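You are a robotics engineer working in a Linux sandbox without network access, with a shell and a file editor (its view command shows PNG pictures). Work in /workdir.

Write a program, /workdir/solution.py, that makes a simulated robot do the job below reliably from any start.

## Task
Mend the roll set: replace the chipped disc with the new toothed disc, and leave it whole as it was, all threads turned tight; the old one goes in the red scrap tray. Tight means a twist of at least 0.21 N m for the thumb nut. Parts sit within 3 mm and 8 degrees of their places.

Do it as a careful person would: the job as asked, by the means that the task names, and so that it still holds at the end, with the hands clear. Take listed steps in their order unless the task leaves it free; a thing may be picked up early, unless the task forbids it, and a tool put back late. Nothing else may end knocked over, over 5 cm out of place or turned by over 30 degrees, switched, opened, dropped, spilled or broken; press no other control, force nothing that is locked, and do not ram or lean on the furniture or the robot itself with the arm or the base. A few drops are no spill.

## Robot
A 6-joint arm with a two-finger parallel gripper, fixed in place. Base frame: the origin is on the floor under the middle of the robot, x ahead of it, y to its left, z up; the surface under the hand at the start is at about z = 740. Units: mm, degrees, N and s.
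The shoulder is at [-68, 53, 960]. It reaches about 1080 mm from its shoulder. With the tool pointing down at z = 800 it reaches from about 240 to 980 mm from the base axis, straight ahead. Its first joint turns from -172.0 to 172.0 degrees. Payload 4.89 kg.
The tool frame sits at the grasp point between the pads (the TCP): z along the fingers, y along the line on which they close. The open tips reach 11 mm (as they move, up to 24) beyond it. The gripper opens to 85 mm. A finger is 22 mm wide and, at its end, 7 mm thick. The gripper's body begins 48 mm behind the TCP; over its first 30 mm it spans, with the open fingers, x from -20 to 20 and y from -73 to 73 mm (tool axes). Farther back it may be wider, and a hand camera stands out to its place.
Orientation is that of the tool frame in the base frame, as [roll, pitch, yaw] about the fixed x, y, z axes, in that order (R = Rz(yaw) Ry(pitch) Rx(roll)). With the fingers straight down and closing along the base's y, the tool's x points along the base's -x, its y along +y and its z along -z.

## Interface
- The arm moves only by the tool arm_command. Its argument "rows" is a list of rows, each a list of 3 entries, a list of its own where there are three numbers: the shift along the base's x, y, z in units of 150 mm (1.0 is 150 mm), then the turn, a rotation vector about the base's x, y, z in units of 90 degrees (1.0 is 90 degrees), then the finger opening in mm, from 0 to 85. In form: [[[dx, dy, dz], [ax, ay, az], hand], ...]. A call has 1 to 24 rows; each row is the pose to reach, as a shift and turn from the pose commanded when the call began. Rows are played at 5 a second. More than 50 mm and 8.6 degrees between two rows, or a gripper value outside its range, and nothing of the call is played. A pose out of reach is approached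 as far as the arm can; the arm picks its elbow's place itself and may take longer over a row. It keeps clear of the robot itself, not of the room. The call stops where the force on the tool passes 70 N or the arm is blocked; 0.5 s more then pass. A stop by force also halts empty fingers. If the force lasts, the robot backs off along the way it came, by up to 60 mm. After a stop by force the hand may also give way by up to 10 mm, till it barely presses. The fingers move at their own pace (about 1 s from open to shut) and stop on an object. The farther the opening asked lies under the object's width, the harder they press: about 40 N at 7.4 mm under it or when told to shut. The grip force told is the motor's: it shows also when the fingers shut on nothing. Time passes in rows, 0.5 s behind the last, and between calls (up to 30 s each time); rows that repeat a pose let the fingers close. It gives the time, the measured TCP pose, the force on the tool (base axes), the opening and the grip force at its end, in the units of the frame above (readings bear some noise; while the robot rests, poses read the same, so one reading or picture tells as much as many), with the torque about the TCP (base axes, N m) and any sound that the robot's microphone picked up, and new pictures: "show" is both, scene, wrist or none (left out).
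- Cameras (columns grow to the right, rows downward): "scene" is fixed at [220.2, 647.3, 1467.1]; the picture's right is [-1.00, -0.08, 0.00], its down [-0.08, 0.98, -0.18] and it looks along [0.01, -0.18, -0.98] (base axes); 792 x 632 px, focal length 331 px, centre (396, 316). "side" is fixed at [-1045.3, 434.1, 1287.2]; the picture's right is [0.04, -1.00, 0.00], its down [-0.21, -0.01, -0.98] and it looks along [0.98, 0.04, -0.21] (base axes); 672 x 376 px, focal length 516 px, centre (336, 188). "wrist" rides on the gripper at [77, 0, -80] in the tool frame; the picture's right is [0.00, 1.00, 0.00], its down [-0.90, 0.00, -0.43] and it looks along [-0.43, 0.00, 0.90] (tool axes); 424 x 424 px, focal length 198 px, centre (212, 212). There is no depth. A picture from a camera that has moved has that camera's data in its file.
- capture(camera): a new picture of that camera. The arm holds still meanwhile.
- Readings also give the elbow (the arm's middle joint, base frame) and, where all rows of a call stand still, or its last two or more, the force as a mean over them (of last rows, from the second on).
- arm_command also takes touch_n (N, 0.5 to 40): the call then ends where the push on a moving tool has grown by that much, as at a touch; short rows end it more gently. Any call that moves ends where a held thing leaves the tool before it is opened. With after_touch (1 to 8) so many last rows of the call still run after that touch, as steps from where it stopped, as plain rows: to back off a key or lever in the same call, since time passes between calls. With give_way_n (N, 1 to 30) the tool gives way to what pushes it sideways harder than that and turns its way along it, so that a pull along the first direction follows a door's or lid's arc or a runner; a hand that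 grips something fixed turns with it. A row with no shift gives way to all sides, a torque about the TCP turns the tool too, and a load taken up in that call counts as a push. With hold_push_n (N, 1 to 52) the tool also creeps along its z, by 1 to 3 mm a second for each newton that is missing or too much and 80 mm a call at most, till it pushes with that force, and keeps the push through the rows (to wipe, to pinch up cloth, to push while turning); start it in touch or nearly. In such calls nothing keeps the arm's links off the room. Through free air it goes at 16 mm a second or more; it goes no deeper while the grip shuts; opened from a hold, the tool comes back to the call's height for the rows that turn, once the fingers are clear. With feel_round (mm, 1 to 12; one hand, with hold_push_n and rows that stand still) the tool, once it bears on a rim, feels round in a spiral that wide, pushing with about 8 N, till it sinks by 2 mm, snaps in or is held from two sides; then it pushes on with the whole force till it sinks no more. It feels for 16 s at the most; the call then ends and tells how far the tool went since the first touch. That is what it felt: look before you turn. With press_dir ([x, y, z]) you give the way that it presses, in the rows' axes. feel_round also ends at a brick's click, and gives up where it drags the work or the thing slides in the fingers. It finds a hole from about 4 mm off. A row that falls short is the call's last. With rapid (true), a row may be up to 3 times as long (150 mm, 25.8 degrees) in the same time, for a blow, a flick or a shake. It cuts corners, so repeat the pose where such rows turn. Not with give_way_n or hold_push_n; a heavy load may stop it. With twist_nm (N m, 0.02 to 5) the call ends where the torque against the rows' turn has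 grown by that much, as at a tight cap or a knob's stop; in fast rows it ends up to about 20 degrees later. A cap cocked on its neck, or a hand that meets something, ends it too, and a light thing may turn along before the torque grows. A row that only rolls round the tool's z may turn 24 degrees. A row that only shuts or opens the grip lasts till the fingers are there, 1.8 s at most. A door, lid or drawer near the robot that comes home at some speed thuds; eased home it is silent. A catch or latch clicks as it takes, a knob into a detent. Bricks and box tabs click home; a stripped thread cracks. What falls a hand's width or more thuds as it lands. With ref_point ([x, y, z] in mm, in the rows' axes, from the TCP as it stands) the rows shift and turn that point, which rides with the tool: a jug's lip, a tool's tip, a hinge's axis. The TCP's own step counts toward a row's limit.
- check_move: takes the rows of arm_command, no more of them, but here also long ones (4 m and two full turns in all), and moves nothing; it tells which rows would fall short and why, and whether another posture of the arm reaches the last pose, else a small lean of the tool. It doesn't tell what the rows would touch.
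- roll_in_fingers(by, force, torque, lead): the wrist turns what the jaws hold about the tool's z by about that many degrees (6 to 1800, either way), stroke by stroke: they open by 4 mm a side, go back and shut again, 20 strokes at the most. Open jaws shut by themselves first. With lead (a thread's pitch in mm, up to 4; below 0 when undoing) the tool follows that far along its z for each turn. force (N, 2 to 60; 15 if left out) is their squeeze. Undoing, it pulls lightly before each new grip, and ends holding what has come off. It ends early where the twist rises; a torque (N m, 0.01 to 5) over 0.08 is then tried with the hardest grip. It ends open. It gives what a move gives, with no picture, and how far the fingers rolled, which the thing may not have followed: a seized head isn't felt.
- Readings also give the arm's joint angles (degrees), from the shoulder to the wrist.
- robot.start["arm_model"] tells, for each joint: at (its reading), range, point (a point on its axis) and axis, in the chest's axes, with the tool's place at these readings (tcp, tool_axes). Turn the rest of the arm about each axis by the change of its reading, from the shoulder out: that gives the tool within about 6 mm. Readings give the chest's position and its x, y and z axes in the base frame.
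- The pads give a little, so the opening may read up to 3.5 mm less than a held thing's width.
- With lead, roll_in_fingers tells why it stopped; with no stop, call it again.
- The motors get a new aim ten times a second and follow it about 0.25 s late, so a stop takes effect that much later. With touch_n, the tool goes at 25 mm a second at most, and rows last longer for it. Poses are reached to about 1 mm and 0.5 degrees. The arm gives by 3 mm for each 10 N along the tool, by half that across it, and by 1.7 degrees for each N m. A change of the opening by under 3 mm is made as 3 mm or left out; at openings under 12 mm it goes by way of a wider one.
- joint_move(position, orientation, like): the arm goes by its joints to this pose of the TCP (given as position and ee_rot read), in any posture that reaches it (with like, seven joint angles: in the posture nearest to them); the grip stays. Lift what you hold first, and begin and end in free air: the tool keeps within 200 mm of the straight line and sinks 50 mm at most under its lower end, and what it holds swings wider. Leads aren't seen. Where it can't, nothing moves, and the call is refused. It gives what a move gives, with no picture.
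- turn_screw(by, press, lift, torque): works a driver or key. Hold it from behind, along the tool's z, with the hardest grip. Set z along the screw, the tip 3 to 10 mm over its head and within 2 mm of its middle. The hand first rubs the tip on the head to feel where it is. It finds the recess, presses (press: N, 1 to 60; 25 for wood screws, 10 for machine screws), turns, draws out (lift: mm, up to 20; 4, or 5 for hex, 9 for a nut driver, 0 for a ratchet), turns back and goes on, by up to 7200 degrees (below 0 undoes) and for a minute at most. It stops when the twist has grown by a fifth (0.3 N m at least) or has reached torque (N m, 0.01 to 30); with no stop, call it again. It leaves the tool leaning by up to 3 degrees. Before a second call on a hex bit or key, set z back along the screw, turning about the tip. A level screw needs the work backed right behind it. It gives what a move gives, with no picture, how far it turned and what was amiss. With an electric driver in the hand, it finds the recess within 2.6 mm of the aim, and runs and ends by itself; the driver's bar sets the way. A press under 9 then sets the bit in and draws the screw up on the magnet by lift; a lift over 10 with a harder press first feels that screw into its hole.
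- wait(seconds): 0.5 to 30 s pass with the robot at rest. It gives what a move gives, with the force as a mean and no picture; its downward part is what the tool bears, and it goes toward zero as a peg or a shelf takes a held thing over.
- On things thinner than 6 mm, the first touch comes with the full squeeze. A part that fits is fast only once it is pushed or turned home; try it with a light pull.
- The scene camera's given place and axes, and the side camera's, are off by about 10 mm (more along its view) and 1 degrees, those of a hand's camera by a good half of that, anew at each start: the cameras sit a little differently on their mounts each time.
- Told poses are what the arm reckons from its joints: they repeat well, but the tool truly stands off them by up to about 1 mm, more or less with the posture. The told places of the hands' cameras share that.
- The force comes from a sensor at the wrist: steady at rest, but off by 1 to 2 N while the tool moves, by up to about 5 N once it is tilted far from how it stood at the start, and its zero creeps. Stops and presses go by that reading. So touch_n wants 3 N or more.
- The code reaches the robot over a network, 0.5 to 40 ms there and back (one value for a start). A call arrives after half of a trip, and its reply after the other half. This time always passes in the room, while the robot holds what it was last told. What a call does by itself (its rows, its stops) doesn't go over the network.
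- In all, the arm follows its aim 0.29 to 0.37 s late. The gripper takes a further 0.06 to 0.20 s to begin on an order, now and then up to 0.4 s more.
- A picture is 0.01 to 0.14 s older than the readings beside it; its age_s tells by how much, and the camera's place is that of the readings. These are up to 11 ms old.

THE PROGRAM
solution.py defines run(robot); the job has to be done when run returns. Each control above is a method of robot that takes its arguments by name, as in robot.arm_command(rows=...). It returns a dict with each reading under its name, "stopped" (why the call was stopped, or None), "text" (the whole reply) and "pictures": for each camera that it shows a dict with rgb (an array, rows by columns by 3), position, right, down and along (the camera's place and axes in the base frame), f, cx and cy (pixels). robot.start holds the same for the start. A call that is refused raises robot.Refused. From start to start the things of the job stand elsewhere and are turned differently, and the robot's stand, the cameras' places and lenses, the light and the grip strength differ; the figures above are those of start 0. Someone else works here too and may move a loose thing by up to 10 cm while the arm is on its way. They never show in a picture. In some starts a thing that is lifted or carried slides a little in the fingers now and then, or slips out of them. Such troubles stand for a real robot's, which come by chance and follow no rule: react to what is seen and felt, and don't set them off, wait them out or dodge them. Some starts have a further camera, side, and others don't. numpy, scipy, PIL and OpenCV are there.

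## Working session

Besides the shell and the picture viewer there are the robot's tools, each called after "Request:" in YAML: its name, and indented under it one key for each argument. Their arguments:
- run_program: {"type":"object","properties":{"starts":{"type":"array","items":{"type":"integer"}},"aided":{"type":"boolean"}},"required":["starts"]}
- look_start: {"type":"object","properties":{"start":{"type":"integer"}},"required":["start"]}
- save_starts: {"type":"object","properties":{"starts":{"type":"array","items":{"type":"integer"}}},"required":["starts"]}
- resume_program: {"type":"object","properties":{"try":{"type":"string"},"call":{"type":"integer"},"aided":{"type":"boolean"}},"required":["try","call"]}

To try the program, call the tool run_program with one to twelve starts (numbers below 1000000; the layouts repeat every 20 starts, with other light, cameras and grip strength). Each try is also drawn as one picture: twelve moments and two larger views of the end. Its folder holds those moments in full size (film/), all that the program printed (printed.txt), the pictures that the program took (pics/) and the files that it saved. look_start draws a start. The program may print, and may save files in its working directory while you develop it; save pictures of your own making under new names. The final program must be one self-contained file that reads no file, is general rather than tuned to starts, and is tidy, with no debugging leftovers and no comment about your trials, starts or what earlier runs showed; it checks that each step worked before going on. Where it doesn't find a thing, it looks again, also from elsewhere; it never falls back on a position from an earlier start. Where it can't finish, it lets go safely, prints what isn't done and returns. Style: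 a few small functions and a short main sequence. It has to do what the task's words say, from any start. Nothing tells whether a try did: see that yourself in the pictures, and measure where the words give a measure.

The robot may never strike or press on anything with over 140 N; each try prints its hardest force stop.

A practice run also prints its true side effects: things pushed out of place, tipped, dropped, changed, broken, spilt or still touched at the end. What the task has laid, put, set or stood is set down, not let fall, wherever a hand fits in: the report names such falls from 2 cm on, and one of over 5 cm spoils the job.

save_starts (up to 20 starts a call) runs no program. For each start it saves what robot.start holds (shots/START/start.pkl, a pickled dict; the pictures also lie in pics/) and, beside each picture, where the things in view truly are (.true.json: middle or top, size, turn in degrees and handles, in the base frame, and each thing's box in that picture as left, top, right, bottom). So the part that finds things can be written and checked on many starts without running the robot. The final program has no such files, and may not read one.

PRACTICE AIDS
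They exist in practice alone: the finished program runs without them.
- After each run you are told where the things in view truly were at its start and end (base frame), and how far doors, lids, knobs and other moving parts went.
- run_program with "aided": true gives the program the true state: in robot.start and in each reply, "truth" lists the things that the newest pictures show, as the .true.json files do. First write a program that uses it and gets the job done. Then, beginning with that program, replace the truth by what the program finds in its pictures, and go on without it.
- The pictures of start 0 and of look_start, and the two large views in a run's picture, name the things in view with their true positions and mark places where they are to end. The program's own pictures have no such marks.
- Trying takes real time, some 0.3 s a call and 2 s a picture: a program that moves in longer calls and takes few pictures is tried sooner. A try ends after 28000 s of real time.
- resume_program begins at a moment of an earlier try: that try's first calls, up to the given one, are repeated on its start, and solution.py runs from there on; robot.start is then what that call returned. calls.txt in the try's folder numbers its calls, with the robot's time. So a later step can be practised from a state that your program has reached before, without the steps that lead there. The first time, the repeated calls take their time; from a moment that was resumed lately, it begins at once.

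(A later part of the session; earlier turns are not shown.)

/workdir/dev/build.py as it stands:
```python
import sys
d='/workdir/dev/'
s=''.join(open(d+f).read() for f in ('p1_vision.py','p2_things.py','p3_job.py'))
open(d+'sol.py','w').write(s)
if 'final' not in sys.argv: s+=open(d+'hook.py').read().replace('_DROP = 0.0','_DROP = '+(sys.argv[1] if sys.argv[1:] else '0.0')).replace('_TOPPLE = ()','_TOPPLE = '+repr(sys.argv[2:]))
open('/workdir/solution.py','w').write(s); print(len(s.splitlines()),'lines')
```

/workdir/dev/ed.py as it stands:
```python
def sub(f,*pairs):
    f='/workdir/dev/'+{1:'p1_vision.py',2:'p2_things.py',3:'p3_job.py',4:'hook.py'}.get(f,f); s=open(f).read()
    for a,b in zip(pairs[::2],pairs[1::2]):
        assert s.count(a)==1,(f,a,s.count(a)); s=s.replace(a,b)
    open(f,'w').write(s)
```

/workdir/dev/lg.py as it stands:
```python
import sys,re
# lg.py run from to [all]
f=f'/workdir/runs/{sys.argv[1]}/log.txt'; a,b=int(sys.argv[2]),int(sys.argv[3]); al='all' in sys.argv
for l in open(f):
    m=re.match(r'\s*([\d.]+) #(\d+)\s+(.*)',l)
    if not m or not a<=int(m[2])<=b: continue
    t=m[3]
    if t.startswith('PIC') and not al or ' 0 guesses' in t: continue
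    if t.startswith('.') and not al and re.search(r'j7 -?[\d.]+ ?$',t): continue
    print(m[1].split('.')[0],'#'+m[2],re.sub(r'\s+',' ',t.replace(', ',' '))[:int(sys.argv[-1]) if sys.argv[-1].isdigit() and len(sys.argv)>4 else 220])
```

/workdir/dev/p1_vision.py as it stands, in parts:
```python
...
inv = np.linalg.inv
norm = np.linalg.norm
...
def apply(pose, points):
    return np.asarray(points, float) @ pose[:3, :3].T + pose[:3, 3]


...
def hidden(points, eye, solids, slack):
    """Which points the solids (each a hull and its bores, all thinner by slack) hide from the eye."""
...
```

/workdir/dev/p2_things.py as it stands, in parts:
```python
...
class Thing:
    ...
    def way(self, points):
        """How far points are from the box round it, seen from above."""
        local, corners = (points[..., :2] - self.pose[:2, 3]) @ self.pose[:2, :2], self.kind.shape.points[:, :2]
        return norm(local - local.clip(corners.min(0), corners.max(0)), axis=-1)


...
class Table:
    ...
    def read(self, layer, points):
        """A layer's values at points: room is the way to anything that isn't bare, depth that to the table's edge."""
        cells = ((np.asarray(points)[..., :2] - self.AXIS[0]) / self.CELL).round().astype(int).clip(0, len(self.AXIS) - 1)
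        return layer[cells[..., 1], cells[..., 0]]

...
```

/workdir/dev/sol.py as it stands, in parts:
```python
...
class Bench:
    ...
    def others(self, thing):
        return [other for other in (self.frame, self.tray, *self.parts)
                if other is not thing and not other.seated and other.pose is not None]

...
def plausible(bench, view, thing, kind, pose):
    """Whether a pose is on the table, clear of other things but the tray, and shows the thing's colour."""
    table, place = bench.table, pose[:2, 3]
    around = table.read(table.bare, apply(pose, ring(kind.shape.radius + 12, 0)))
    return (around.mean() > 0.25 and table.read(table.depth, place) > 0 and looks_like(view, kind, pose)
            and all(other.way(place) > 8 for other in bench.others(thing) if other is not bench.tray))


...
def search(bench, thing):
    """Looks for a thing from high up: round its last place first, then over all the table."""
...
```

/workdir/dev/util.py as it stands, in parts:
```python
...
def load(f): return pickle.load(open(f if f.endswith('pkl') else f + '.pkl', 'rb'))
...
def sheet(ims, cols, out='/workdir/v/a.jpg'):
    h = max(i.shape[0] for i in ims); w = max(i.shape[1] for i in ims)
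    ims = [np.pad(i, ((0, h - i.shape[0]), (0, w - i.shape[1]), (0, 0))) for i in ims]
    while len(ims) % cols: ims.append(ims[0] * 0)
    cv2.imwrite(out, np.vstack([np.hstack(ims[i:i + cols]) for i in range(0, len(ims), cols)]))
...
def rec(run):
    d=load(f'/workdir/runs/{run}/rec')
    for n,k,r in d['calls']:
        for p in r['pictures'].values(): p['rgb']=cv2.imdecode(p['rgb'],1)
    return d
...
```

View /workdir/v/a.jpg

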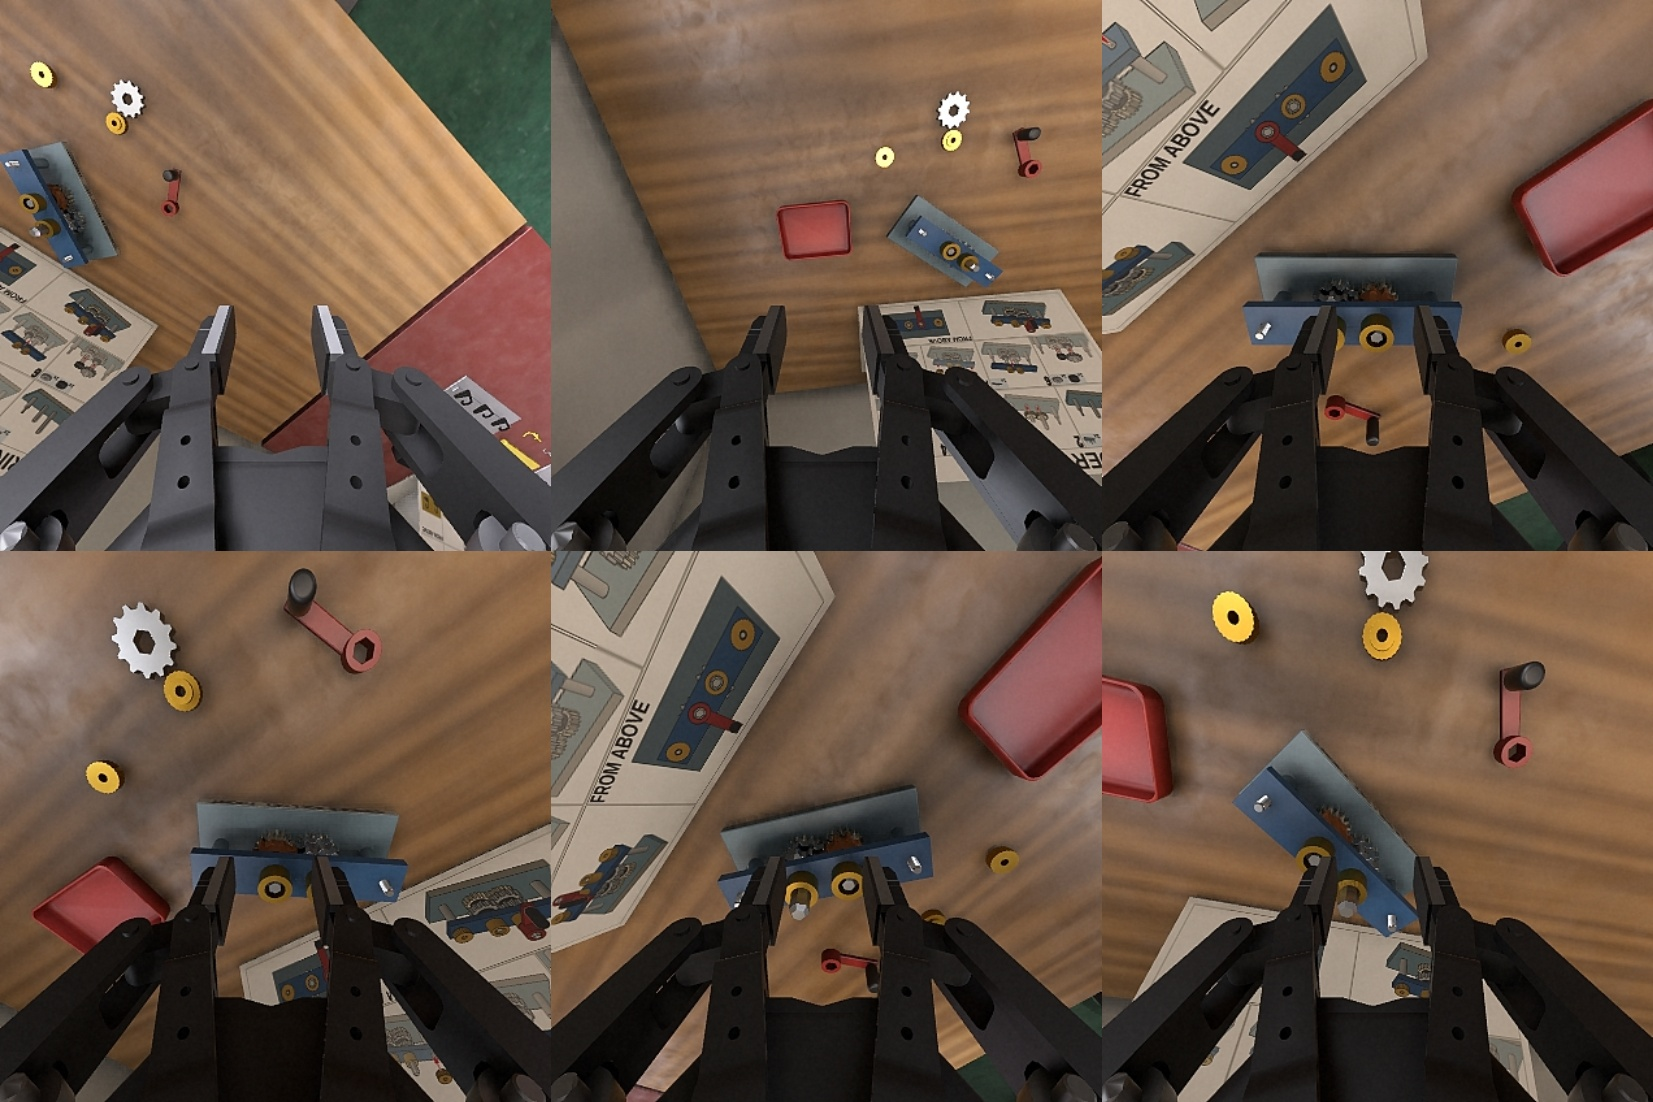

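```bash
cd /workdir/dev; cat > e.py <<'E'
from ed import sub
sub(2,'''        """How far points are from the box round it, seen from above."""
        local, corners = (points[..., :2] - self.pose[:2, 3]) @ self.pose[:2, :2], self.kind.shape.points[:, :2]
        return norm(local - local.clip(corners.min(0), corners.max(0)), axis=-1)
''','''        """How far points are from the box or the circle round it, seen from above."""
        local, corners = (points[..., :2] - self.pose[:2, 3]) @ self.pose[:2, :2], self.kind.shape.points[:, :2]
        return np.maximum(norm(local - local.clip(corners.min(0), corners.max(0)), axis=-1),
                          norm(local, axis=-1) - self.kind.shape.radius)

    def hides(self, points, view):
        """Whether most of some points lie behind it in a view."""
        eye = apply(inv(self.pose), view.camera[:3, 3])
        return hidden(apply(inv(self.pose), points), eye, self.kind.shape.solids, 0).mean() > 0.6
''')
sub(3,'''    """Whether a pose is on the table, clear of other things but the tray, and shows the thing's colour."""
''','''    """Whether a pose is on the table, shows the thing's colour and is not in or behind another thing but the tray."""
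''','''            and all(other.way(place) > 8 for other in bench.others(thing) if other is not bench.tray))
''','''            and not any(other.way(place) < 4 or other.hides(apply(pose, kind.face), view)
                        for other in bench.others(thing) if other is not bench.tray))
''')
E
python3 e.py; python3 build.py 0.025; cat slips.py
```

```text
1257 lines
from util import *
import glob
# slips.py PREFIX... : every loss of a held part, with how it landed
for pre in sys.argv[1:]:
  for f in sorted(glob.glob(f'/workdir/runs/{pre}_start*/rec.pkl')):
    d=load(f); C=d['calls']; L=open(f.replace('rec.pkl','log.txt')).read().split('\n')
    import re
    for i,(n,k,r) in enumerate(C):
        if 'left the tool' not in (r.get('stopped') or ''): continue
        name=[l for l in L if '> transfer' in l and int(re.search(r'#(\d+)',l)[1])<=i][-1].split('transfer ')[1]
        key=name.split()[-1]; key='chipped' if 'chipped' in name else key
        j=i
        while j>0 and not (len(C[j][1].get('rows',[]))==1 and C[j][2]['grasp_force']>10 and C[j-1][2]['grasp_force']<10): j-=1
        land=None
        for q in range(i+1,min(i+25,len(C))):
            T=[t for t in C[q][2].get('truth',[]) if key in t['name'] and 'centre' in t and np.linalg.norm(np.array(t['centre'][:2])-r['position'][:2])<130]
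            if T and C[q][0]=='capture':
                t=min(T,key=lambda t:np.linalg.norm(np.array(t['centre'][:2])-r['position'][:2])); land=(t['centre'],t['tilt']); break
        rows=np.array([x[0] for x in k['rows']])*150
        print(f.split('/')[3][4:],i+1,name,'dt',round(r['t']-C[j][2]['t'],1),'from',np.round(C[i-1][2].get('position',[0])),'at',np.round(r['position']),'goal',np.round(rows[-1]),'step',np.round(np.linalg.norm(rows[0])),'w',r['width'],'land',land)
```

Request:
run_program:
  starts: [42,47,45,48]
  aided: true

```text
start 42: the program ran to its end; ended at 926 s after 390 calls; force stops 0; side effects: chipped disc was let fall 2 cm into its place; picture: runs/022_start42/film.png
truly, at the start (base frame, mm): roll frame middle [357.0, 520.0, 792.0], turned 14.0 degrees; drive gear middle [338.0, 516.0, 761.0], turned 14.0 degrees; drive gear middle [377.0, 525.0, 761.0], turned 24.0 degrees; toothed disc middle [338.0, 516.0, 771.0], turned 14.0 degrees; toothed disc middle [322.0, 716.0, 745.0], turned 43.0 degrees; toothed disc middle [338.0, 516.0, 791.0], turned 14.0 degrees; bearing plate middle [357.0, 520.0, 810.0], turned 14.0 degrees; hand crank middle [344.0, 489.0, 842.0], turned 14.0 degrees; thumb nut middle [284.0, 502.0, 814.0], turned 14.0 degrees; thumb nut middle [431.0, 538.0, 814.0], turned 14.0 degrees; chipped disc middle [377.0, 525.0, 781.0], turned 24.0 degrees; red scrap tray top [617.0, 263.0, 744.0], turned -10.0 degrees
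truly, at the end (base frame, mm): roll frame middle [357.0, 520.0, 792.0], turned 14.0 degrees; drive gear middle [338.0, 516.0, 761.0], turned 14.0 degrees; drive gear middle [377.0, 525.0, 761.0], turned 24.0 degrees; toothed disc middle [338.0, 516.0, 771.0], turned 14.0 degrees; spacing collar middle [377.0, 525.0, 771.0], turned 24.0 degrees; spacing collar middle [338.0, 516.0, 781.0], turned 14.0 degrees; toothed disc middle [322.0, 716.0, 745.0], turned 43.0 degrees; toothed disc middle [461.0, 400.0, 745.0], turned -135.0 degrees; spacing collar middle [410.0, 310.0, 745.0], turned -139.0 degrees; bearing plate middle [100.0, 700.0, 753.0], turned 87.0 degrees; hand crank middle [117.0, 494.0, 760.0], turned -6.0 degrees; thumb nut middle [351.0, 390.0, 747.0], turned -65.0 degrees; thumb nut middle [260.0, 630.0, 747.0], turned -36.0 degrees; chipped disc middle [465.0, 442.0, 751.0], turned -91.0 degrees; red scrap tray top [617.0, 263.0, 744.0], turned -10.0 degrees; scrap tray middle [617.0, 263.0, 752.0], turned -10.0 degrees
bearing plate: it slipped from the fingers; trying again
chipped disc: it slipped from the fingers; trying again
chipped disc: the chipped disc is not seen from close by; trying again
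chipped disc: the chipped disc is not seen from close by; trying again
chipped disc: the chipped disc is not seen from close by; trying again
chipped disc: the chipped disc is not seen from close by; trying again
chipped disc: the chipped disc is not seen from close by; trying again
chipped disc: the chipped disc is not seen from close by; trying again
chipped disc: the chipped disc is not seen from close by; trying again
chipped disc: the chipped disc is not seen from close by; trying again
chipped disc: it is no longer where it was; trying again
Stopped: the chipped disc could not be moved. Not done: scrap the chipped disc, install the new disc, install the spacing collar, install the upper disc, install the bearing plate, install the right thumb nut, install the left thumb nut, install the hand crank
end t 925.8 cpu 346

start 47: the program ran to its end; ended at 1583 s after 772 calls; force stops 0; side effects: none; picture: runs/022_start47/film.png
truly, at the start (base frame, mm): roll frame middle [509.0, 599.0, 792.0], turned -85.0 degrees; drive gear middle [507.0, 619.0, 761.0], turned -85.0 degrees; drive gear middle [510.0, 580.0, 761.0], turned -75.0 degrees; toothed disc middle [507.0, 619.0, 771.0], turned -85.0 degrees; spacing collar middle [507.0, 619.0, 781.0], turned -85.0 degrees; toothed disc middle [351.0, 457.0, 745.0], turned -60.0 degrees; toothed disc middle [507.0, 619.0, 791.0], turned -85.0 degrees; bearing plate middle [509.0, 599.0, 810.0], turned -85.0 degrees; hand crank middle [480.0, 617.0, 842.0], turned -85.0 degrees; thumb nut middle [503.0, 675.0, 814.0], turned -85.0 degrees; thumb nut middle [515.0, 524.0, 814.0], turned -85.0 degrees; chipped disc middle [510.0, 579.0, 781.0], turned -75.0 degrees; red scrap tray top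 [629.0, 388.0, 744.0], turned -48.0 degrees
truly, at the end (base frame, mm): roll frame middle [509.0, 600.0, 792.0], turned -85.0 degrees; drive gear middle [507.0, 620.0, 761.0], turned -85.0 degrees; drive gear middle [510.0, 580.0, 761.0], turned -76.0 degrees; toothed disc middle [507.0, 620.0, 771.0], turned -86.0 degrees; spacing collar middle [507.0, 620.0, 781.0], turned -85.0 degrees; toothed disc middle [510.0, 580.0, 781.0], turned 39.0 degrees; toothed disc middle [508.0, 620.0, 791.0], turned 95.0 degrees; bearing plate middle [509.0, 601.0, 810.0], turned -85.0 degrees; hand crank middle [310.0, 596.0, 760.0], turned -23.0 degrees; thumb nut middle [450.0, 410.0, 747.0], turned -118.0 degrees; thumb nut middle [231.0, 481.0, 747.0], turned -133.0 degrees; chipped disc middle [629.0, 386.0, 749.0], turned -146.0 degrees; red scrap tray top [629.0, 388.0, 744.0], turned -48.0 degrees; scrap tray middle [629.0, 388.0, 752.0], turned -48.0 degrees; leaflet middle [688.0, 802.0, 873.0], turned -45.0 degrees
hand crank: it slipped from the fingers; trying again
left thumb nut: it slipped from the fingers; trying again
left thumb nut: it slipped from the fingers; trying again
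left thumb nut: it slipped from the fingers; trying again
spacing collar: it slipped from the fingers; trying again
spacing collar: it slipped from the fingers; trying again
new disc: it slipped from the fingers; trying again
new disc: it slipped from the fingers; trying again
new disc: it slipped from the fingers; trying again
new disc: it is not seen on its seat; trying again
new disc: it slipped from the fingers; trying again
new disc: it is no longer where it was; trying again
new disc: the new disc is not seen from close by; trying again
new disc: the fingers met something on their way down; trying again
upper disc: it slipped from the fingers; trying again
upper disc: it slipped from the fingers; trying again
bearing plate: it slipped from the fingers; trying again
bearing plate: the bearing plate is not seen from close by; trying again
bearing plate: it is no longer where it was; trying again
bearing plate: the fingers met something on their way down; trying again
bearing plate: the bearing plate is not seen from close by; trying again
bearing plate: the bearing plate is not seen from close by; trying again
bearing plate: the bearing plate is not seen from close by; trying again
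bearing plate: it is no longer where it was; trying again
bearing plate: the bearing plate is not seen from close by; trying again
bearing plate: the fingers met something on their way down; trying again
Stopped: the bearing plate could not be moved. Not done: install the bearing plate, install the right thumb nut, install the left thumb nut, install the hand crank
end t 1583.2 cpu 482

start 45: the program ran to its end; ended at 1868 s after 764 calls; force stops 0; side effects: none; picture: runs/022_start45/film.png
truly, at the start (base frame, mm): roll frame middle [427.0, 606.0, 792.0], turned -77.0 degrees; drive gear middle [423.0, 626.0, 761.0], turned -77.0 degrees; drive gear middle [432.0, 587.0, 761.0], turned -67.0 degrees; toothed disc middle [423.0, 626.0, 771.0], turned -77.0 degrees; spacing collar middle [432.0, 587.0, 771.0], turned -67.0 degrees; spacing collar middle [423.0, 626.0, 781.0], turned -77.0 degrees; toothed disc middle [239.0, 585.0, 745.0], turned 96.0 degrees; toothed disc middle [423.0, 626.0, 791.0], turned -77.0 degrees; spacing collar middle [432.0, 587.0, 791.0], turned -67.0 degrees; bearing plate middle [427.0, 606.0, 810.0], turned -77.0 degrees; hand crank middle [396.0, 619.0, 842.0], turned -77.0 degrees; thumb nut middle [410.0, 680.0, 814.0], turned -77.0 degrees; thumb nut middle [445.0, 532.0, 814.0], turned -77.0 degrees; chipped disc middle [432.0, 587.0, 781.0], turned -67.0 degrees; red scrap tray top [605.0, 473.0, 744.0], turned -36.0 degrees; leaflet middle [593.0, 761.0, 873.0], turned -47.0 degrees
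truly, at the end (base frame, mm): roll frame middle [427.0, 606.0, 792.0], turned -77.0 degrees; drive gear middle [423.0, 626.0, 761.0], turned -77.0 degrees; drive gear middle [432.0, 587.0, 761.0], turned -67.0 degrees; toothed disc middle [423.0, 626.0, 771.0], turned -77.0 degrees; spacing collar middle [432.0, 587.0, 771.0], turned -67.0 degrees; spacing collar middle [423.0, 626.0, 781.0], turned -77.0 degrees; toothed disc middle [432.0, 587.0, 781.0], turned 173.0 degrees; toothed disc middle [423.0, 626.0, 791.0], turned -17.0 degrees; spacing collar middle [432.0, 587.0, 791.0], turned -66.0 degrees; bearing plate middle [359.0, 588.0, 753.0], turned -74.0 degrees; hand crank middle [411.0, 342.0, 760.0], turned -46.0 degrees; thumb nut middle [320.0, 509.0, 747.0], turned -144.0 degrees; thumb nut middle [530.0, 360.0, 747.0], turned -62.0 degrees; chipped disc middle [607.0, 472.0, 749.0], turned -139.0 degrees; red scrap tray top [606.0, 473.0, 744.0], turned -36.0 degrees; leaflet middle [625.0, 769.0, 873.0], turned -43.0 degrees
hand crank: it slipped from the fingers; trying again
hand crank: it slipped from the fingers; trying again
hand crank: it is no longer where it was; trying again
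hand crank: it slipped from the fingers; trying again
left thumb nut: it slipped from the fingers; trying again
right thumb nut: it slipped from the fingers; trying again
right thumb nut: it slipped from the fingers; trying again
upper disc: it slipped from the fingers; trying again
new disc: it slipped from the fingers; trying again
upper disc: it slipped from the fingers; trying again
bearing plate: it slipped from the fingers; trying again
bearing plate: the roll frame is not seen from close by; trying again
bearing plate: the roll frame is not seen from close by; trying again
bearing plate: the roll frame is not seen from close by; trying again
bearing plate: the roll frame is not seen from close by; trying again
bearing plate: the roll frame is not seen from close by; trying again
bearing plate: the roll frame is not seen from close by; trying again
bearing plate: the roll frame is not seen from close by; trying again
bearing plate: the roll frame is not seen from close by; trying again
bearing plate: the roll frame is not seen from close by; trying again
Stopped: the bearing plate could not be moved. Not done: install the bearing plate, install the right thumb nut, install the left thumb nut, install the hand crank
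end t 1867.6 cpu 728

start 48: the program ran to its end; ended at 712 s after 274 calls; force stops 0; side effects: rolls chipped was dropped, not set down; chipped disc was let fall 13 cm into its place; picture: runs/022_start48/film.png
truly, at the start (base frame, mm): roll frame middle [560.0, 532.0, 792.0], turned -89.0 degrees; drive gear middle [560.0, 552.0, 761.0], turned -89.0 degrees; drive gear middle [561.0, 512.0, 761.0], turned -79.0 degrees; toothed disc middle [560.0, 552.0, 771.0], turned -89.0 degrees; spacing collar middle [561.0, 512.0, 771.0], turned -79.0 degrees; spacing collar middle [560.0, 552.0, 781.0], turned -89.0 degrees; toothed disc middle [377.0, 629.0, 745.0], turned -90.0 degrees; toothed disc middle [560.0, 552.0, 791.0], turned -89.0 degrees; spacing collar middle [561.0, 512.0, 791.0], turned -79.0 degrees; bearing plate middle [560.0, 532.0, 810.0], turned -89.0 degrees; hand crank middle [532.0, 551.0, 842.0], turned -89.0 degrees; thumb nut middle [558.0, 608.0, 814.0], turned -89.0 degrees; thumb nut middle [562.0, 456.0, 814.0], turned -89.0 degrees; chipped disc middle [561.0, 512.0, 781.0], turned -79.0 degrees; red scrap tray top [716.0, 390.0, 744.0], turned -25.0 degrees
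truly, at the end (base frame, mm): roll frame middle [560.0, 532.0, 792.0], turned -89.0 degrees; drive gear middle [560.0, 552.0, 761.0], turned -89.0 degrees; drive gear middle [561.0, 512.0, 761.0], turned -79.0 degrees; toothed disc middle [560.0, 552.0, 771.0], turned -89.0 degrees; spacing collar middle [561.0, 512.0, 771.0], turned -79.0 degrees; spacing collar middle [560.0, 552.0, 781.0], turned -89.0 degrees; toothed disc middle [377.0, 629.0, 745.0], turned -90.0 degrees; toothed disc middle [240.0, 440.0, 745.0], turned -113.0 degrees; spacing collar middle [429.0, 530.0, 745.0], turned -5.0 degrees; bearing plate middle [561.0, 230.0, 753.0], turned -155.0 degrees; hand crank middle [365.0, 429.0, 760.0], turned -36.0 degrees; thumb nut middle [450.0, 379.0, 747.0], turned -110.0 degrees; thumb nut middle [290.0, 551.0, 747.0], turned -131.0 degrees; chipped disc middle [738.0, 401.0, 749.0], turned -150.0 degrees; red scrap tray top [714.0, 388.0, 744.0], turned -25.0 degrees; scrap tray middle [714.0, 388.0, 752.0], turned -25.0 degrees
left thumb nut: it slipped from the fingers; trying again
spacing collar: it slipped from the fingers; trying again
spacing collar: it slipped from the fingers; trying again
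chipped disc: it slipped from the fingers; trying again
Stopped: the chipped disc is nowhere to be seen. Not done: scrap the chipped disc, install the new disc, install the spacing collar, install the upper disc, install the bearing plate, install the right thumb nut, install the left thumb nut, install the hand crank
end t 712.2 cpu 258
```

```bash
cd /workdir/dev; python3 slips.py 014 015 016 017 018 019 021 | cut -c1-200
```

```text
start14 133 bearing plate dt 6.8 from [360. 528. 900.] at [470. 190. 900.] goal [ 109. -338.   -0.] step 44.0 w 30.4 land ([458.0, 236.0, 753.0], 0)
start14 179 spacing collar dt 4.7 from [358. 508. 901.] at [363. 508. 901.] goal [122.  -8.  -0.] step 20.0 w 17.9 land ([358.0, 508.0, 771.0], 0)
start5 132 bearing plate dt 8.0 from [100. 460. 900.] at [100. 460. 784.] goal [   0.    0. -116.] step 39.0 w 29.9 land ([98.0, 460.0, 753.0], 0)
start5 407 hand crank dt 1.7 from [0] at [291. 430. 870.] goal [  0.   0. 131.] step 19.0 w 17.2 land ([281.0, 411.0, 760.0], 0)
start15 113 right thumb nut dt 9.0 from [482. 583. 900.] at [350. 548. 900.] goal [-132.  -35.    0.] step 23.0 w 41.6 land ([300.0, 650.0, 747.0], 0)
start16 75 left thumb nut dt 10.7 from [671. 268. 900.] at [541. 185. 900.] goal [-130.  -83.    0.] step 12.0 w 42.0 land ([602.0, 207.0, 747.0], 180)
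start16 135 right thumb nut dt 10.0 from [672. 116. 900.] at [690.  68. 900.] goal [ 17. -48.   0.] step 6.0 w 41.2 land ([734.0, 109.0, 747.0], 180)
start17 31 hand crank dt 8.0 from [210. 510. 789.] at [210. 510. 775.] goal [  0.   0. -14.] step 2.0 w 39.7 land ([203.0, 486.0, 760.0], 0)
start17 137 right thumb nut dt 15.4 from [450. 560. 785.] at [450. 560. 765.] goal [ -0.  -0. -28.] step 2.0 w 41.2 land ([450.0, 560.0, 747.0], 0)
start17 182 upper disc dt 4.9 from [416. 422. 872.] at [416. 422. 900.] goal [ 0.  0. 28.] step 14.0 w 60.5 land ([416.0, 422.0, 771.0], 0)
start17 194 upper disc dt 7.0 from [416. 422. 900.] at [484. 325. 900.] goal [ 68. -97.   0.] step 17.0 w 60.5 land ([475.0, 310.0, 745.0], 180)
start17 208 upper disc dt 2.7 from [0] at [475. 310. 900.] goal [  0.   0. 137.] step 20.0 w 60.5 land ([475.0, 308.0, 745.0], 180)Traceback (most recent call last):
  File "/workdir/dev/slips.py", line 13, in <module>
    while j>0 and not (len(C[j][1].get('rows',[]))==1 and C[j][2]['grasp_force']>10 and C[j-1][2]['grasp_force']<10): j-=1
                                                                                        ~~~~~~~~~^^^^^^^^^^^^^^^
KeyError: 'grasp_force'
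```

```bash
cd /workdir/dev; cat > slips.py <<'E'
from util import *
import glob, re
# slips.py PREFIX... : every real loss of a held part, with how it landed
for pre in sys.argv[1:]:
  for f in sorted(glob.glob(f'/workdir/runs/{pre}_start*/rec.pkl')):
    txt=open(f.replace('rec.pkl','log.txt')).read(); L=txt.split('\n')
    if 'left the tool' not in txt or 'DROP' in txt or 'TOPPLE' in txt: continue
    C=load(f)['calls']; M=[i for i,c in enumerate(C) if 'grasp_force' in c[2]]
    for a,i in enumerate(M):
        n,k,r=C[i]
        if 'left the tool' not in (r.get('stopped') or ''): continue
        name=[l for l in L if '> transfer' in l and int(re.search(r'#(\d+)',l)[1])<=i][-1].split('transfer ')[1]
        key='chipped' if 'chipped' in name else name.split()[-1]
        j=a-1
        while j>0 and C[M[j-1]][2]['grasp_force']>10: j-=1
        P=np.array([C[m][2]['position'] for m in M[j:a+1]]); way=np.linalg.norm(np.diff(P,axis=0),axis=1).sum()
        land=None
        for q in range(i+1,min(i+25,len(C))):
            T=[t for t in C[q][2].get('truth',[]) if key in t['name'] and 'centre' in t and np.linalg.norm(np.array(t['centre'][:2])-r['position'][:2])<150]
            if T and C[q][0]=='capture':
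                t=min(T,key=lambda t:np.linalg.norm(np.array(t['centre'][:2])-r['position'][:2])); land=(t['centre'][2],t['tilt'],round(np.linalg.norm(np.array(t['centre'][:2])-r['position'][:2]))); break
        print(f.split('/')[3],i+1,name,'dt',round(r['t']-C[M[j]][2]['t'],1),'way',round(way),'grip z',round(P[0,2]),'at z',round(r['position'][2]),'flat',round(np.linalg.norm(P[-1,:2]-P[0,:2])),re.search(r'row \d+',r['stopped'])[0],'/',len(k['rows']),'land',land)
E
python3 slips.py 013 014 015 016 017 018 019 021 | cut -c1-200
```

```text
013_start11 184 chipped disc dt 2.3 way 36 grip z 799 at z 835 flat 0 row 10 / 13 land (781.0, 0, 0)
014_start14 133 bearing plate dt 6.8 way 435 grip z 821 at z 900 flat 356 row 8 / 8 land (753.0, 0, 48)
014_start14 179 spacing collar dt 4.7 way 95 grip z 812 at z 901 flat 6 row 1 / 6 land (771.0, 0, 5)
014_start5 132 bearing plate dt 8.0 way 554 grip z 821 at z 784 flat 358 row 3 / 3 land (753.0, 0, 2)
014_start5 407 hand crank dt 1.7 way 101 grip z 769 at z 870 flat 0 row 6 / 7 land (760.0, 0, 22)
017_start27 220 spacing collar dt 4.2 way 116 grip z 766 at z 800 flat 98 row 6 / 14 land (745.0, 0, 46)
018_start28 28 hand crank dt 3.5 way 86 grip z 852 at z 885 flat 60 row 4 / 11 land (751.0, 90, 95)
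018_start38 162 spacing collar dt 9.3 way 280 grip z 811 at z 782 flat 214 row 14 / 19 land (745.0, 0, 1)
018_start38 190 chipped disc dt 1.8 way 26 grip z 799 at z 825 flat 0 row 7 / 13 land (781.0, 0, 0)
018_start38 201 chipped disc dt 1.6 way 20 grip z 799 at z 819 flat 1 row 6 / 13 land (781.0, 0, 0)
018_start40 432 hand crank dt 3.2 way 151 grip z 769 at z 880 flat 95 row 6 / 11 land (760.0, 0, 62)
021_start43 310 bearing plate dt 1.6 way 17 grip z 764 at z 781 flat 0 row 5 / 13 land (753.0, 0, 1)
021_start44 220 spacing collar dt 4.6 way 115 grip z 765 at z 801 flat 97 row 6 / 17 land (745.0, 0, 65)
021_start44 454 hand crank dt 2.2 way 16 grip z 769 at z 785 flat 1 row 1 / 12 land (760.0, 0, 26)
021_start47 119 right thumb nut dt 7.6 way 89 grip z 839 at z 856 flat 77 row 6 / 15 land None
021_start49 166 spacing collar dt 9.5 way 359 grip z 811 at z 801 flat 307 row 11 / 13 land (745.0, 0, 0)
021_start49 196 chipped disc dt 5.2 way 174 grip z 799 at z 879 flat 119 row 7 / 11 land (745.0, 0, 44)
021_start55 133 bearing plate dt 8.9 way 382 grip z 821 at z 780 flat 316 row 5 / 6 land (753.0, 0, 2)
```

```bash
cd /workdir/dev; grep -n "DROP\|SETBACK recover" ../runs/022_start47/log.txt | tail -8 | cut -c1-120; cat > t44.py <<'E'
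from util import *
import re
# t44.py run name from n : truth of a part and the next n pictures
d=rec(sys.argv[1]); last=None; a=int(sys.argv[3]); n=int(sys.argv[4])
I=[i for i,c in enumerate(d['calls']) if c[0]=='capture' and i>=a][:n]; print(I)
for i,c in enumerate(d['calls'][a:I[-1]+1],a):
    T=[t for t in c[2].get('truth',[]) if sys.argv[2] in t['name'] and 'centre' in t]
    s=str([(t['centre'],t.get('tilt'),t.get('turn',t.get('yaw'))) for t in T])
    if T and s!=last: print(i,s[:230]); last=s
sheet([d['calls'][i][2]['pictures']['wrist']['rgb'][:,:,::-1] for i in I],4)
E
N=$(grep "DROP bearing" ../runs/022_start47/log.txt | tail -1 | sed 's/.*#\([0-9]*\).*/\1/'); python3 lg.py 022_start47 $N $((N+22)) 150 | grep -v "last moved" | cut -c1-160; python3 t44.py 022_start47 plate $N 4
```

```text
375: 523.4 #243   DROP spacing collar [506.7, 496.8, 881.0]
397: 540.6 #256   DROP spacing collar [500.1, 330.1, 781.8]
477: 615.5 #308   DROP new disc [414.3, 506.3, 840.6]
511: 642.1 #324   DROP new disc [354.7, 462.6, 879.8]
586: 699.2 #363   DROP new disc [509.8, 580.3, 851.5]
1033:1182.1 #546   DROP upper disc [506.8, 618.7, 899.8]
1072:1219.4 #564   DROP upper disc [426.7, 663.4, 879.7]
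1145:1294.8 #610    DROP bearing plate [508.4, 599.7, 817.5]
1294 #610 DROP bearing plate [508.4 599.7 817.5]
1296 #611 . 3 {'touch_n': 6} [508.4 599.7 817.5] [-179.9 0.1 -85.3] F [-0.5 0.7 0.1] T 0.02 w 52.5 0.1 j7 -51.8 the held thing left the tool
1296 #611 !! SETBACK insert it slipped from the fingers
1296 #611 !! SETBACK install it slipped from the fingers
1296 #611 > recover bearing plate
1299 #615 > search roll frame
1311 #619 = sightings roll frame 6 guesses 0.36 [705.4 715.45 740. 135.4 ] 0.36 [745.57 675.74 740. 135.31]
1319 #621 = sightings roll frame 1 guesses 0.42 [704.3 714.42 740. 135.06]
1319 #621 = sightings roll frame 6 guesses 0.44 [578.33 834.63 740. 135.22] 0.36 [596.44 816.65 740. -44.74]
1323 #623 = sightings roll frame 1 guesses 0.37 [579.28 833.23 740. 135.23]
1323 #623 = sightings roll frame 6 guesses 0.45 [582.73 835.03 740. -44.66] 0.35 [650.41 762.89 740. -44.68]
1323 #623 = on_seat bearing plate False rel 0.25 dz -0.4 colour True
1323 #623 > pick_loose bearing plate
1330 #625 = sightings bearing plate 6 guesses 0.39 [494.76 620.72 740. 94.51]
1332 #627 > search bearing plate
1335 #629 = sightings bearing plate 6 guesses 0.41 [483.76 590.4 740. 95.15] 0.40 [514.81 624.22 740. 92.44]
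1338 #631 > search bearing plate
[614, 616, 618, 620]
610 [([509.0, 600.0, 810.0], 0, -85.0)]
```

View /workdir/v/a.jpg

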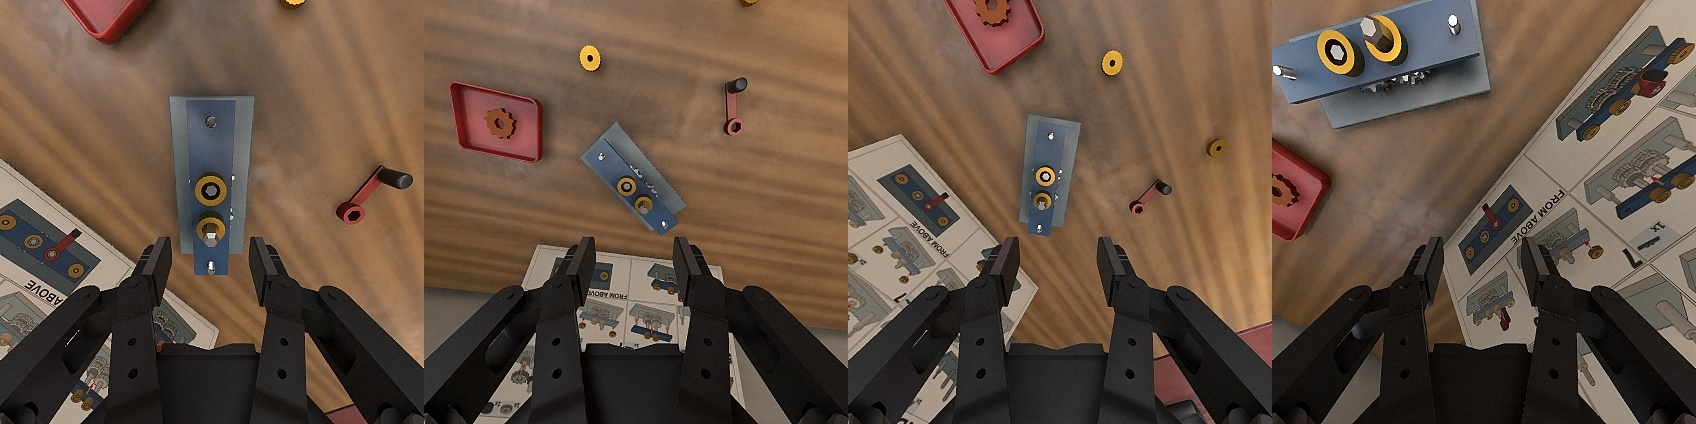

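```bash
cd /workdir/dev; cat > t45.py <<'E'
import re,glob,sys,collections,numpy as np
R=collections.defaultdict(list)
for f in sorted(glob.glob('/workdir/runs/01[789]*/log.txt')+glob.glob('/workdir/runs/02[13-9]*/log.txt')+glob.glob('/workdir/runs/03*/log.txt')):
    t=open(f).read()
    if '> inspect' not in t or 'DROP' in t: continue
    best=None
    for l in t.split('\n'):
        if '= calibrate' in l: best=float(l.split('best')[1])
        m=re.search(r'= sightings (.*) 1 guesses (\d\.\d\d)',l)
        if m and best: R[m[1].replace('left ','').replace('right ','')].append((float(m[2])/best,f.split('/')[3],re.search(r'#\d+',l)[0]))
for k,v in R.items():
    v.sort(); print(k,len(v),np.round(np.percentile([x[0] for x in v],[0,1,5,50]),2),[(round(x[0],2),x[1][:3]+x[1][9:],x[2]) for x in v[:4]])
E
python3 t45.py; N=$(grep "DROP chipped" ../runs/022_start42/log.txt | tail -1 | sed 's/.*#\([0-9]*\).*/\1/'); python3 lg.py 022_start42 $N $((N+30)) 150 | grep -v "last moved" | cut -c1-160; python3 t44.py 022_start42 chipped $N 8
```

```text
roll frame 333 [0.82 0.87 0.93 1.03] [(0.82, '01824', '#344'), (0.85, '02155', '#428'), (0.85, '02144', '#391'), (0.87, '02155', '#38')]
hand crank 66 [0.87 0.88 0.89 0.99] [(0.87, '02150', '#400'), (0.88, '01713', '#421'), (0.88, '01840', '#33'), (0.89, '02150', '#38')]
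thumb nut 106 [0.85 0.87 0.9  1.07] [(0.85, '01832', '#330'), (0.87, '02155', '#351'), (0.88, '02143', '#340'), (0.88, '01838', '#384')]
bearing plate 57 [0.85 0.93 1.06 1.14] [(0.85, '02143', '#316'), (1.0, '01832', '#253'), (1.05, '01838', '#293'), (1.06, '02149', '#290')]
upper disc 57 [0.86 0.99 1.12 1.19] [(0.86, '01840', '#237'), (1.09, '02146', '#239'), (1.11, '02146', '#242'), (1.12, '02144', '#260')]
spacing collar 72 [1.09 1.09 1.11 1.19] [(1.09, '01922', '#172'), (1.09, '02144', '#231'), (1.1, '02149', '#251'), (1.11, '02146', '#174')]
scrap tray 23 [0.54 0.56 0.63 0.84] [(0.54, '02146', '#186'), (0.62, '02155', '#196'), (0.71, '01713', '#178'), (0.71, '01713', '#178')]
new disc 42 [0.94 0.98 1.06 1.18] [(0.94, '02146', '#196'), (1.03, '02146', '#199'), (1.05, '01928', '#193'), (1.07, '01928', '#199')]
chipped disc 2 [0.82 0.82 0.82 0.84] [(0.82, '02149', '#205'), (0.85, '02149', '#208')]
427 #194 > scrap chipped disc
427 #194 DROP chipped disc [485.9 422.6 785.6]
432 #195 . 19 [485.9 422.6 785.6] [179.8 -0.2 -119.9] F [-0.3 0.6 0.1] T -0.01 w 60.5 0.0 j7 -28.2 the held thing left the tool
432 #195 !! SETBACK scrap it slipped from the fingers
432 #195 > recover chipped disc
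438 #199 = sightings roll frame 1 guesses 0.80 [357.16 520.05 740. 13.33]
438 #199 = on_seat chipped disc False rel 0.33 dz 1.1 colour False
438 #199 > pick_loose chipped disc
443 #201 > search chipped disc
447 #203 = sightings chipped disc 1 guesses 0.47 [465.67 444.61 740. 28.99]
453 #205 > search chipped disc
458 #207 = sightings chipped disc 1 guesses 0.49 [465.8 443.88 740. -90.81]
458 #207 = sightings chipped disc 1 guesses 0.49 [465.8 443.88 740. 29.18]
463 #209 > search chipped disc
468 #211 = sightings chipped disc 1 guesses 0.49 [465.89 443.9 740. -90.78]
468 #211 = sightings chipped disc 1 guesses 0.48 [465.87 443.92 740. 29.22]
473 #213 > search chipped disc
478 #215 = sightings chipped disc 1 guesses 0.51 [466.27 443.93 740. -89.54]
478 #215 = sightings chipped disc 1 guesses 0.50 [466.26 443.93 740. 30.46]
483 #217 > search chipped disc
488 #219 = sightings chipped disc 1 guesses 0.49 [466.01 444.08 740. -90.52]
488 #219 = sightings chipped disc 1 guesses 0.49 [466. 444.07 740. 29.57]
488 #219 !! SETBACK pick_loose the chipped disc is not seen from close by
488 #219 !! SETBACK pick_loose the chipped disc is not seen from close by
488 #219 > recover chipped disc
497 #222 = sightings roll frame 1 guesses 0.82 [357.26 520.05 740. 13.34]
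497 #222 = on_seat chipped disc False rel 0.26 dz 0.6 colour False
497 #222 > pick_loose chipped disc
501 #224 > search chipped disc
[198, 200, 202, 204, 206, 208, 210, 212]
194 [([465.0, 442.0, 751.0], 14, -91.0)]
```

View /workdir/v/a.jpg

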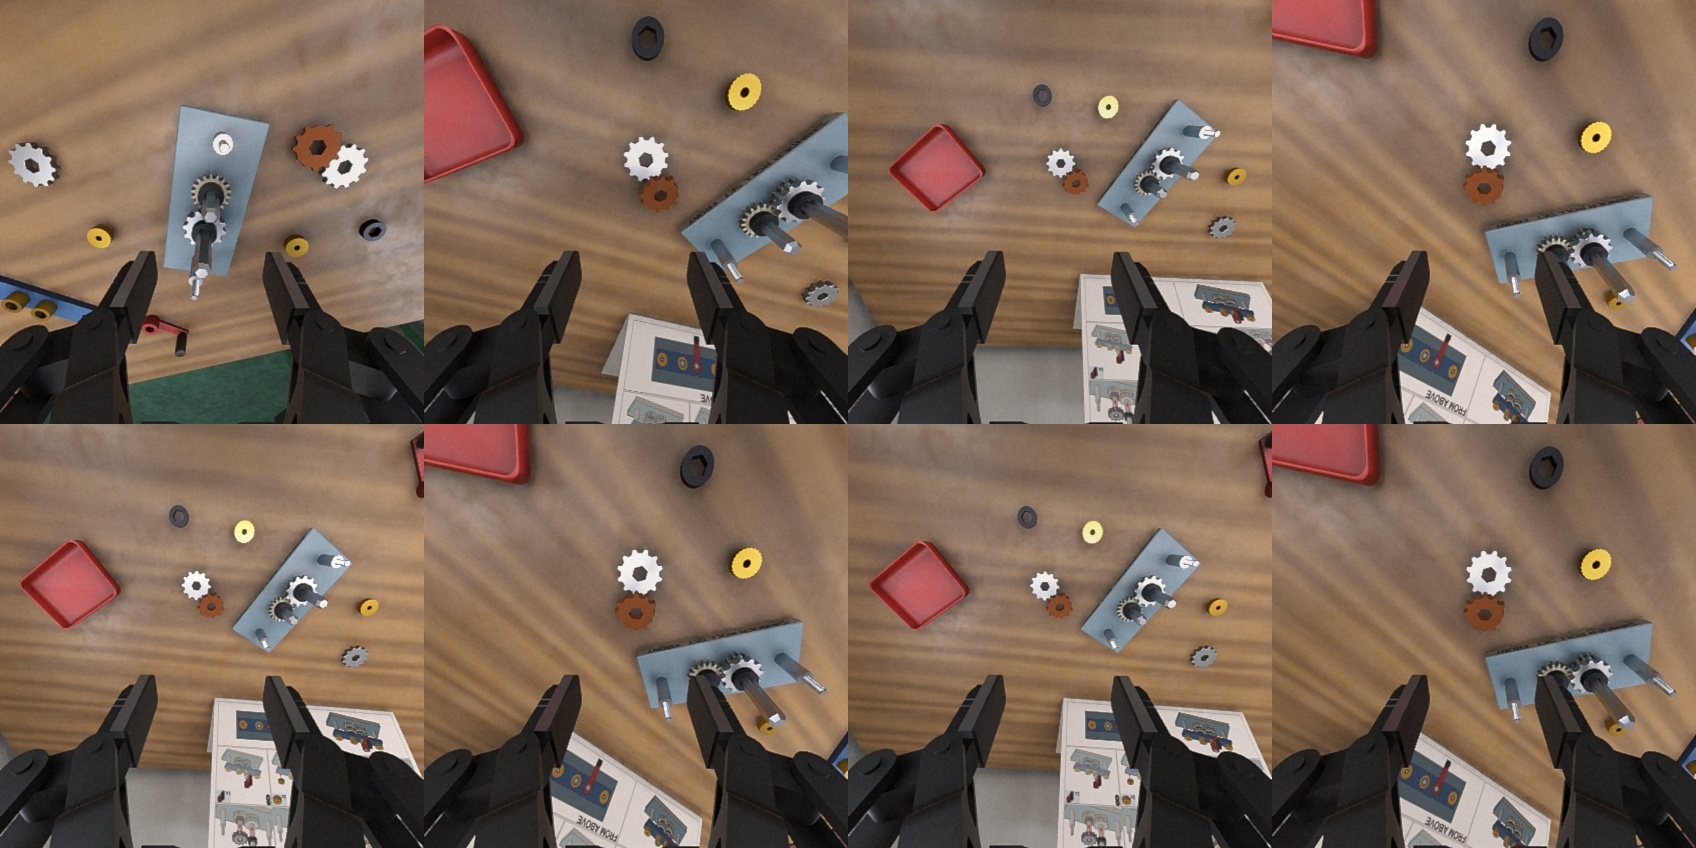

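```bash
cd /workdir/dev; python3 lg.py 022_start47 363 470 150 | grep -v "last moved\|guesses.*roll frame" | grep "on_seat\|SETBACK\|DROP\|> \(pick\|inst\|search\)\|insert\|hold" | cut -c1-130 | head -40; python3 t44.py 022_start47 "toothed" 362 12 | cut -c1-200
```

```text
699 #363 DROP new disc [509.8 580.3 851.5]
700 #364 !! SETBACK install it slipped from the fingers
713 #371 = on_seat new disc False rel 0.22 dz -1.8 colour True
713 #371 > pick_loose new disc
720 #373 > search new disc
796 #398 !! SETBACK pick_loose it is no longer where it was
796 #398 !! SETBACK pick_loose it is no longer where it was
808 #402 = on_seat new disc False rel 0.23 dz -0.7 colour True
808 #402 > pick_loose new disc
816 #404 > search new disc
933 #437 > search new disc
1055 #470 > search new disc
[367, 370, 372, 374, 376, 378, 380, 382, 384, 386, 388, 390]
362 [([507.0, 619.0, 771.0], 0, -85.0), ([510.0, 580.0, 881.0], 0, 45.0), ([370.0, 720.0, 745.0], 0, -113.0)]
363 [([507.0, 619.0, 771.0], 0, -86.0), ([511.0, 579.0, 781.0], 0, 44.0), ([370.0, 720.0, 745.0], 0, -113.0)]
```

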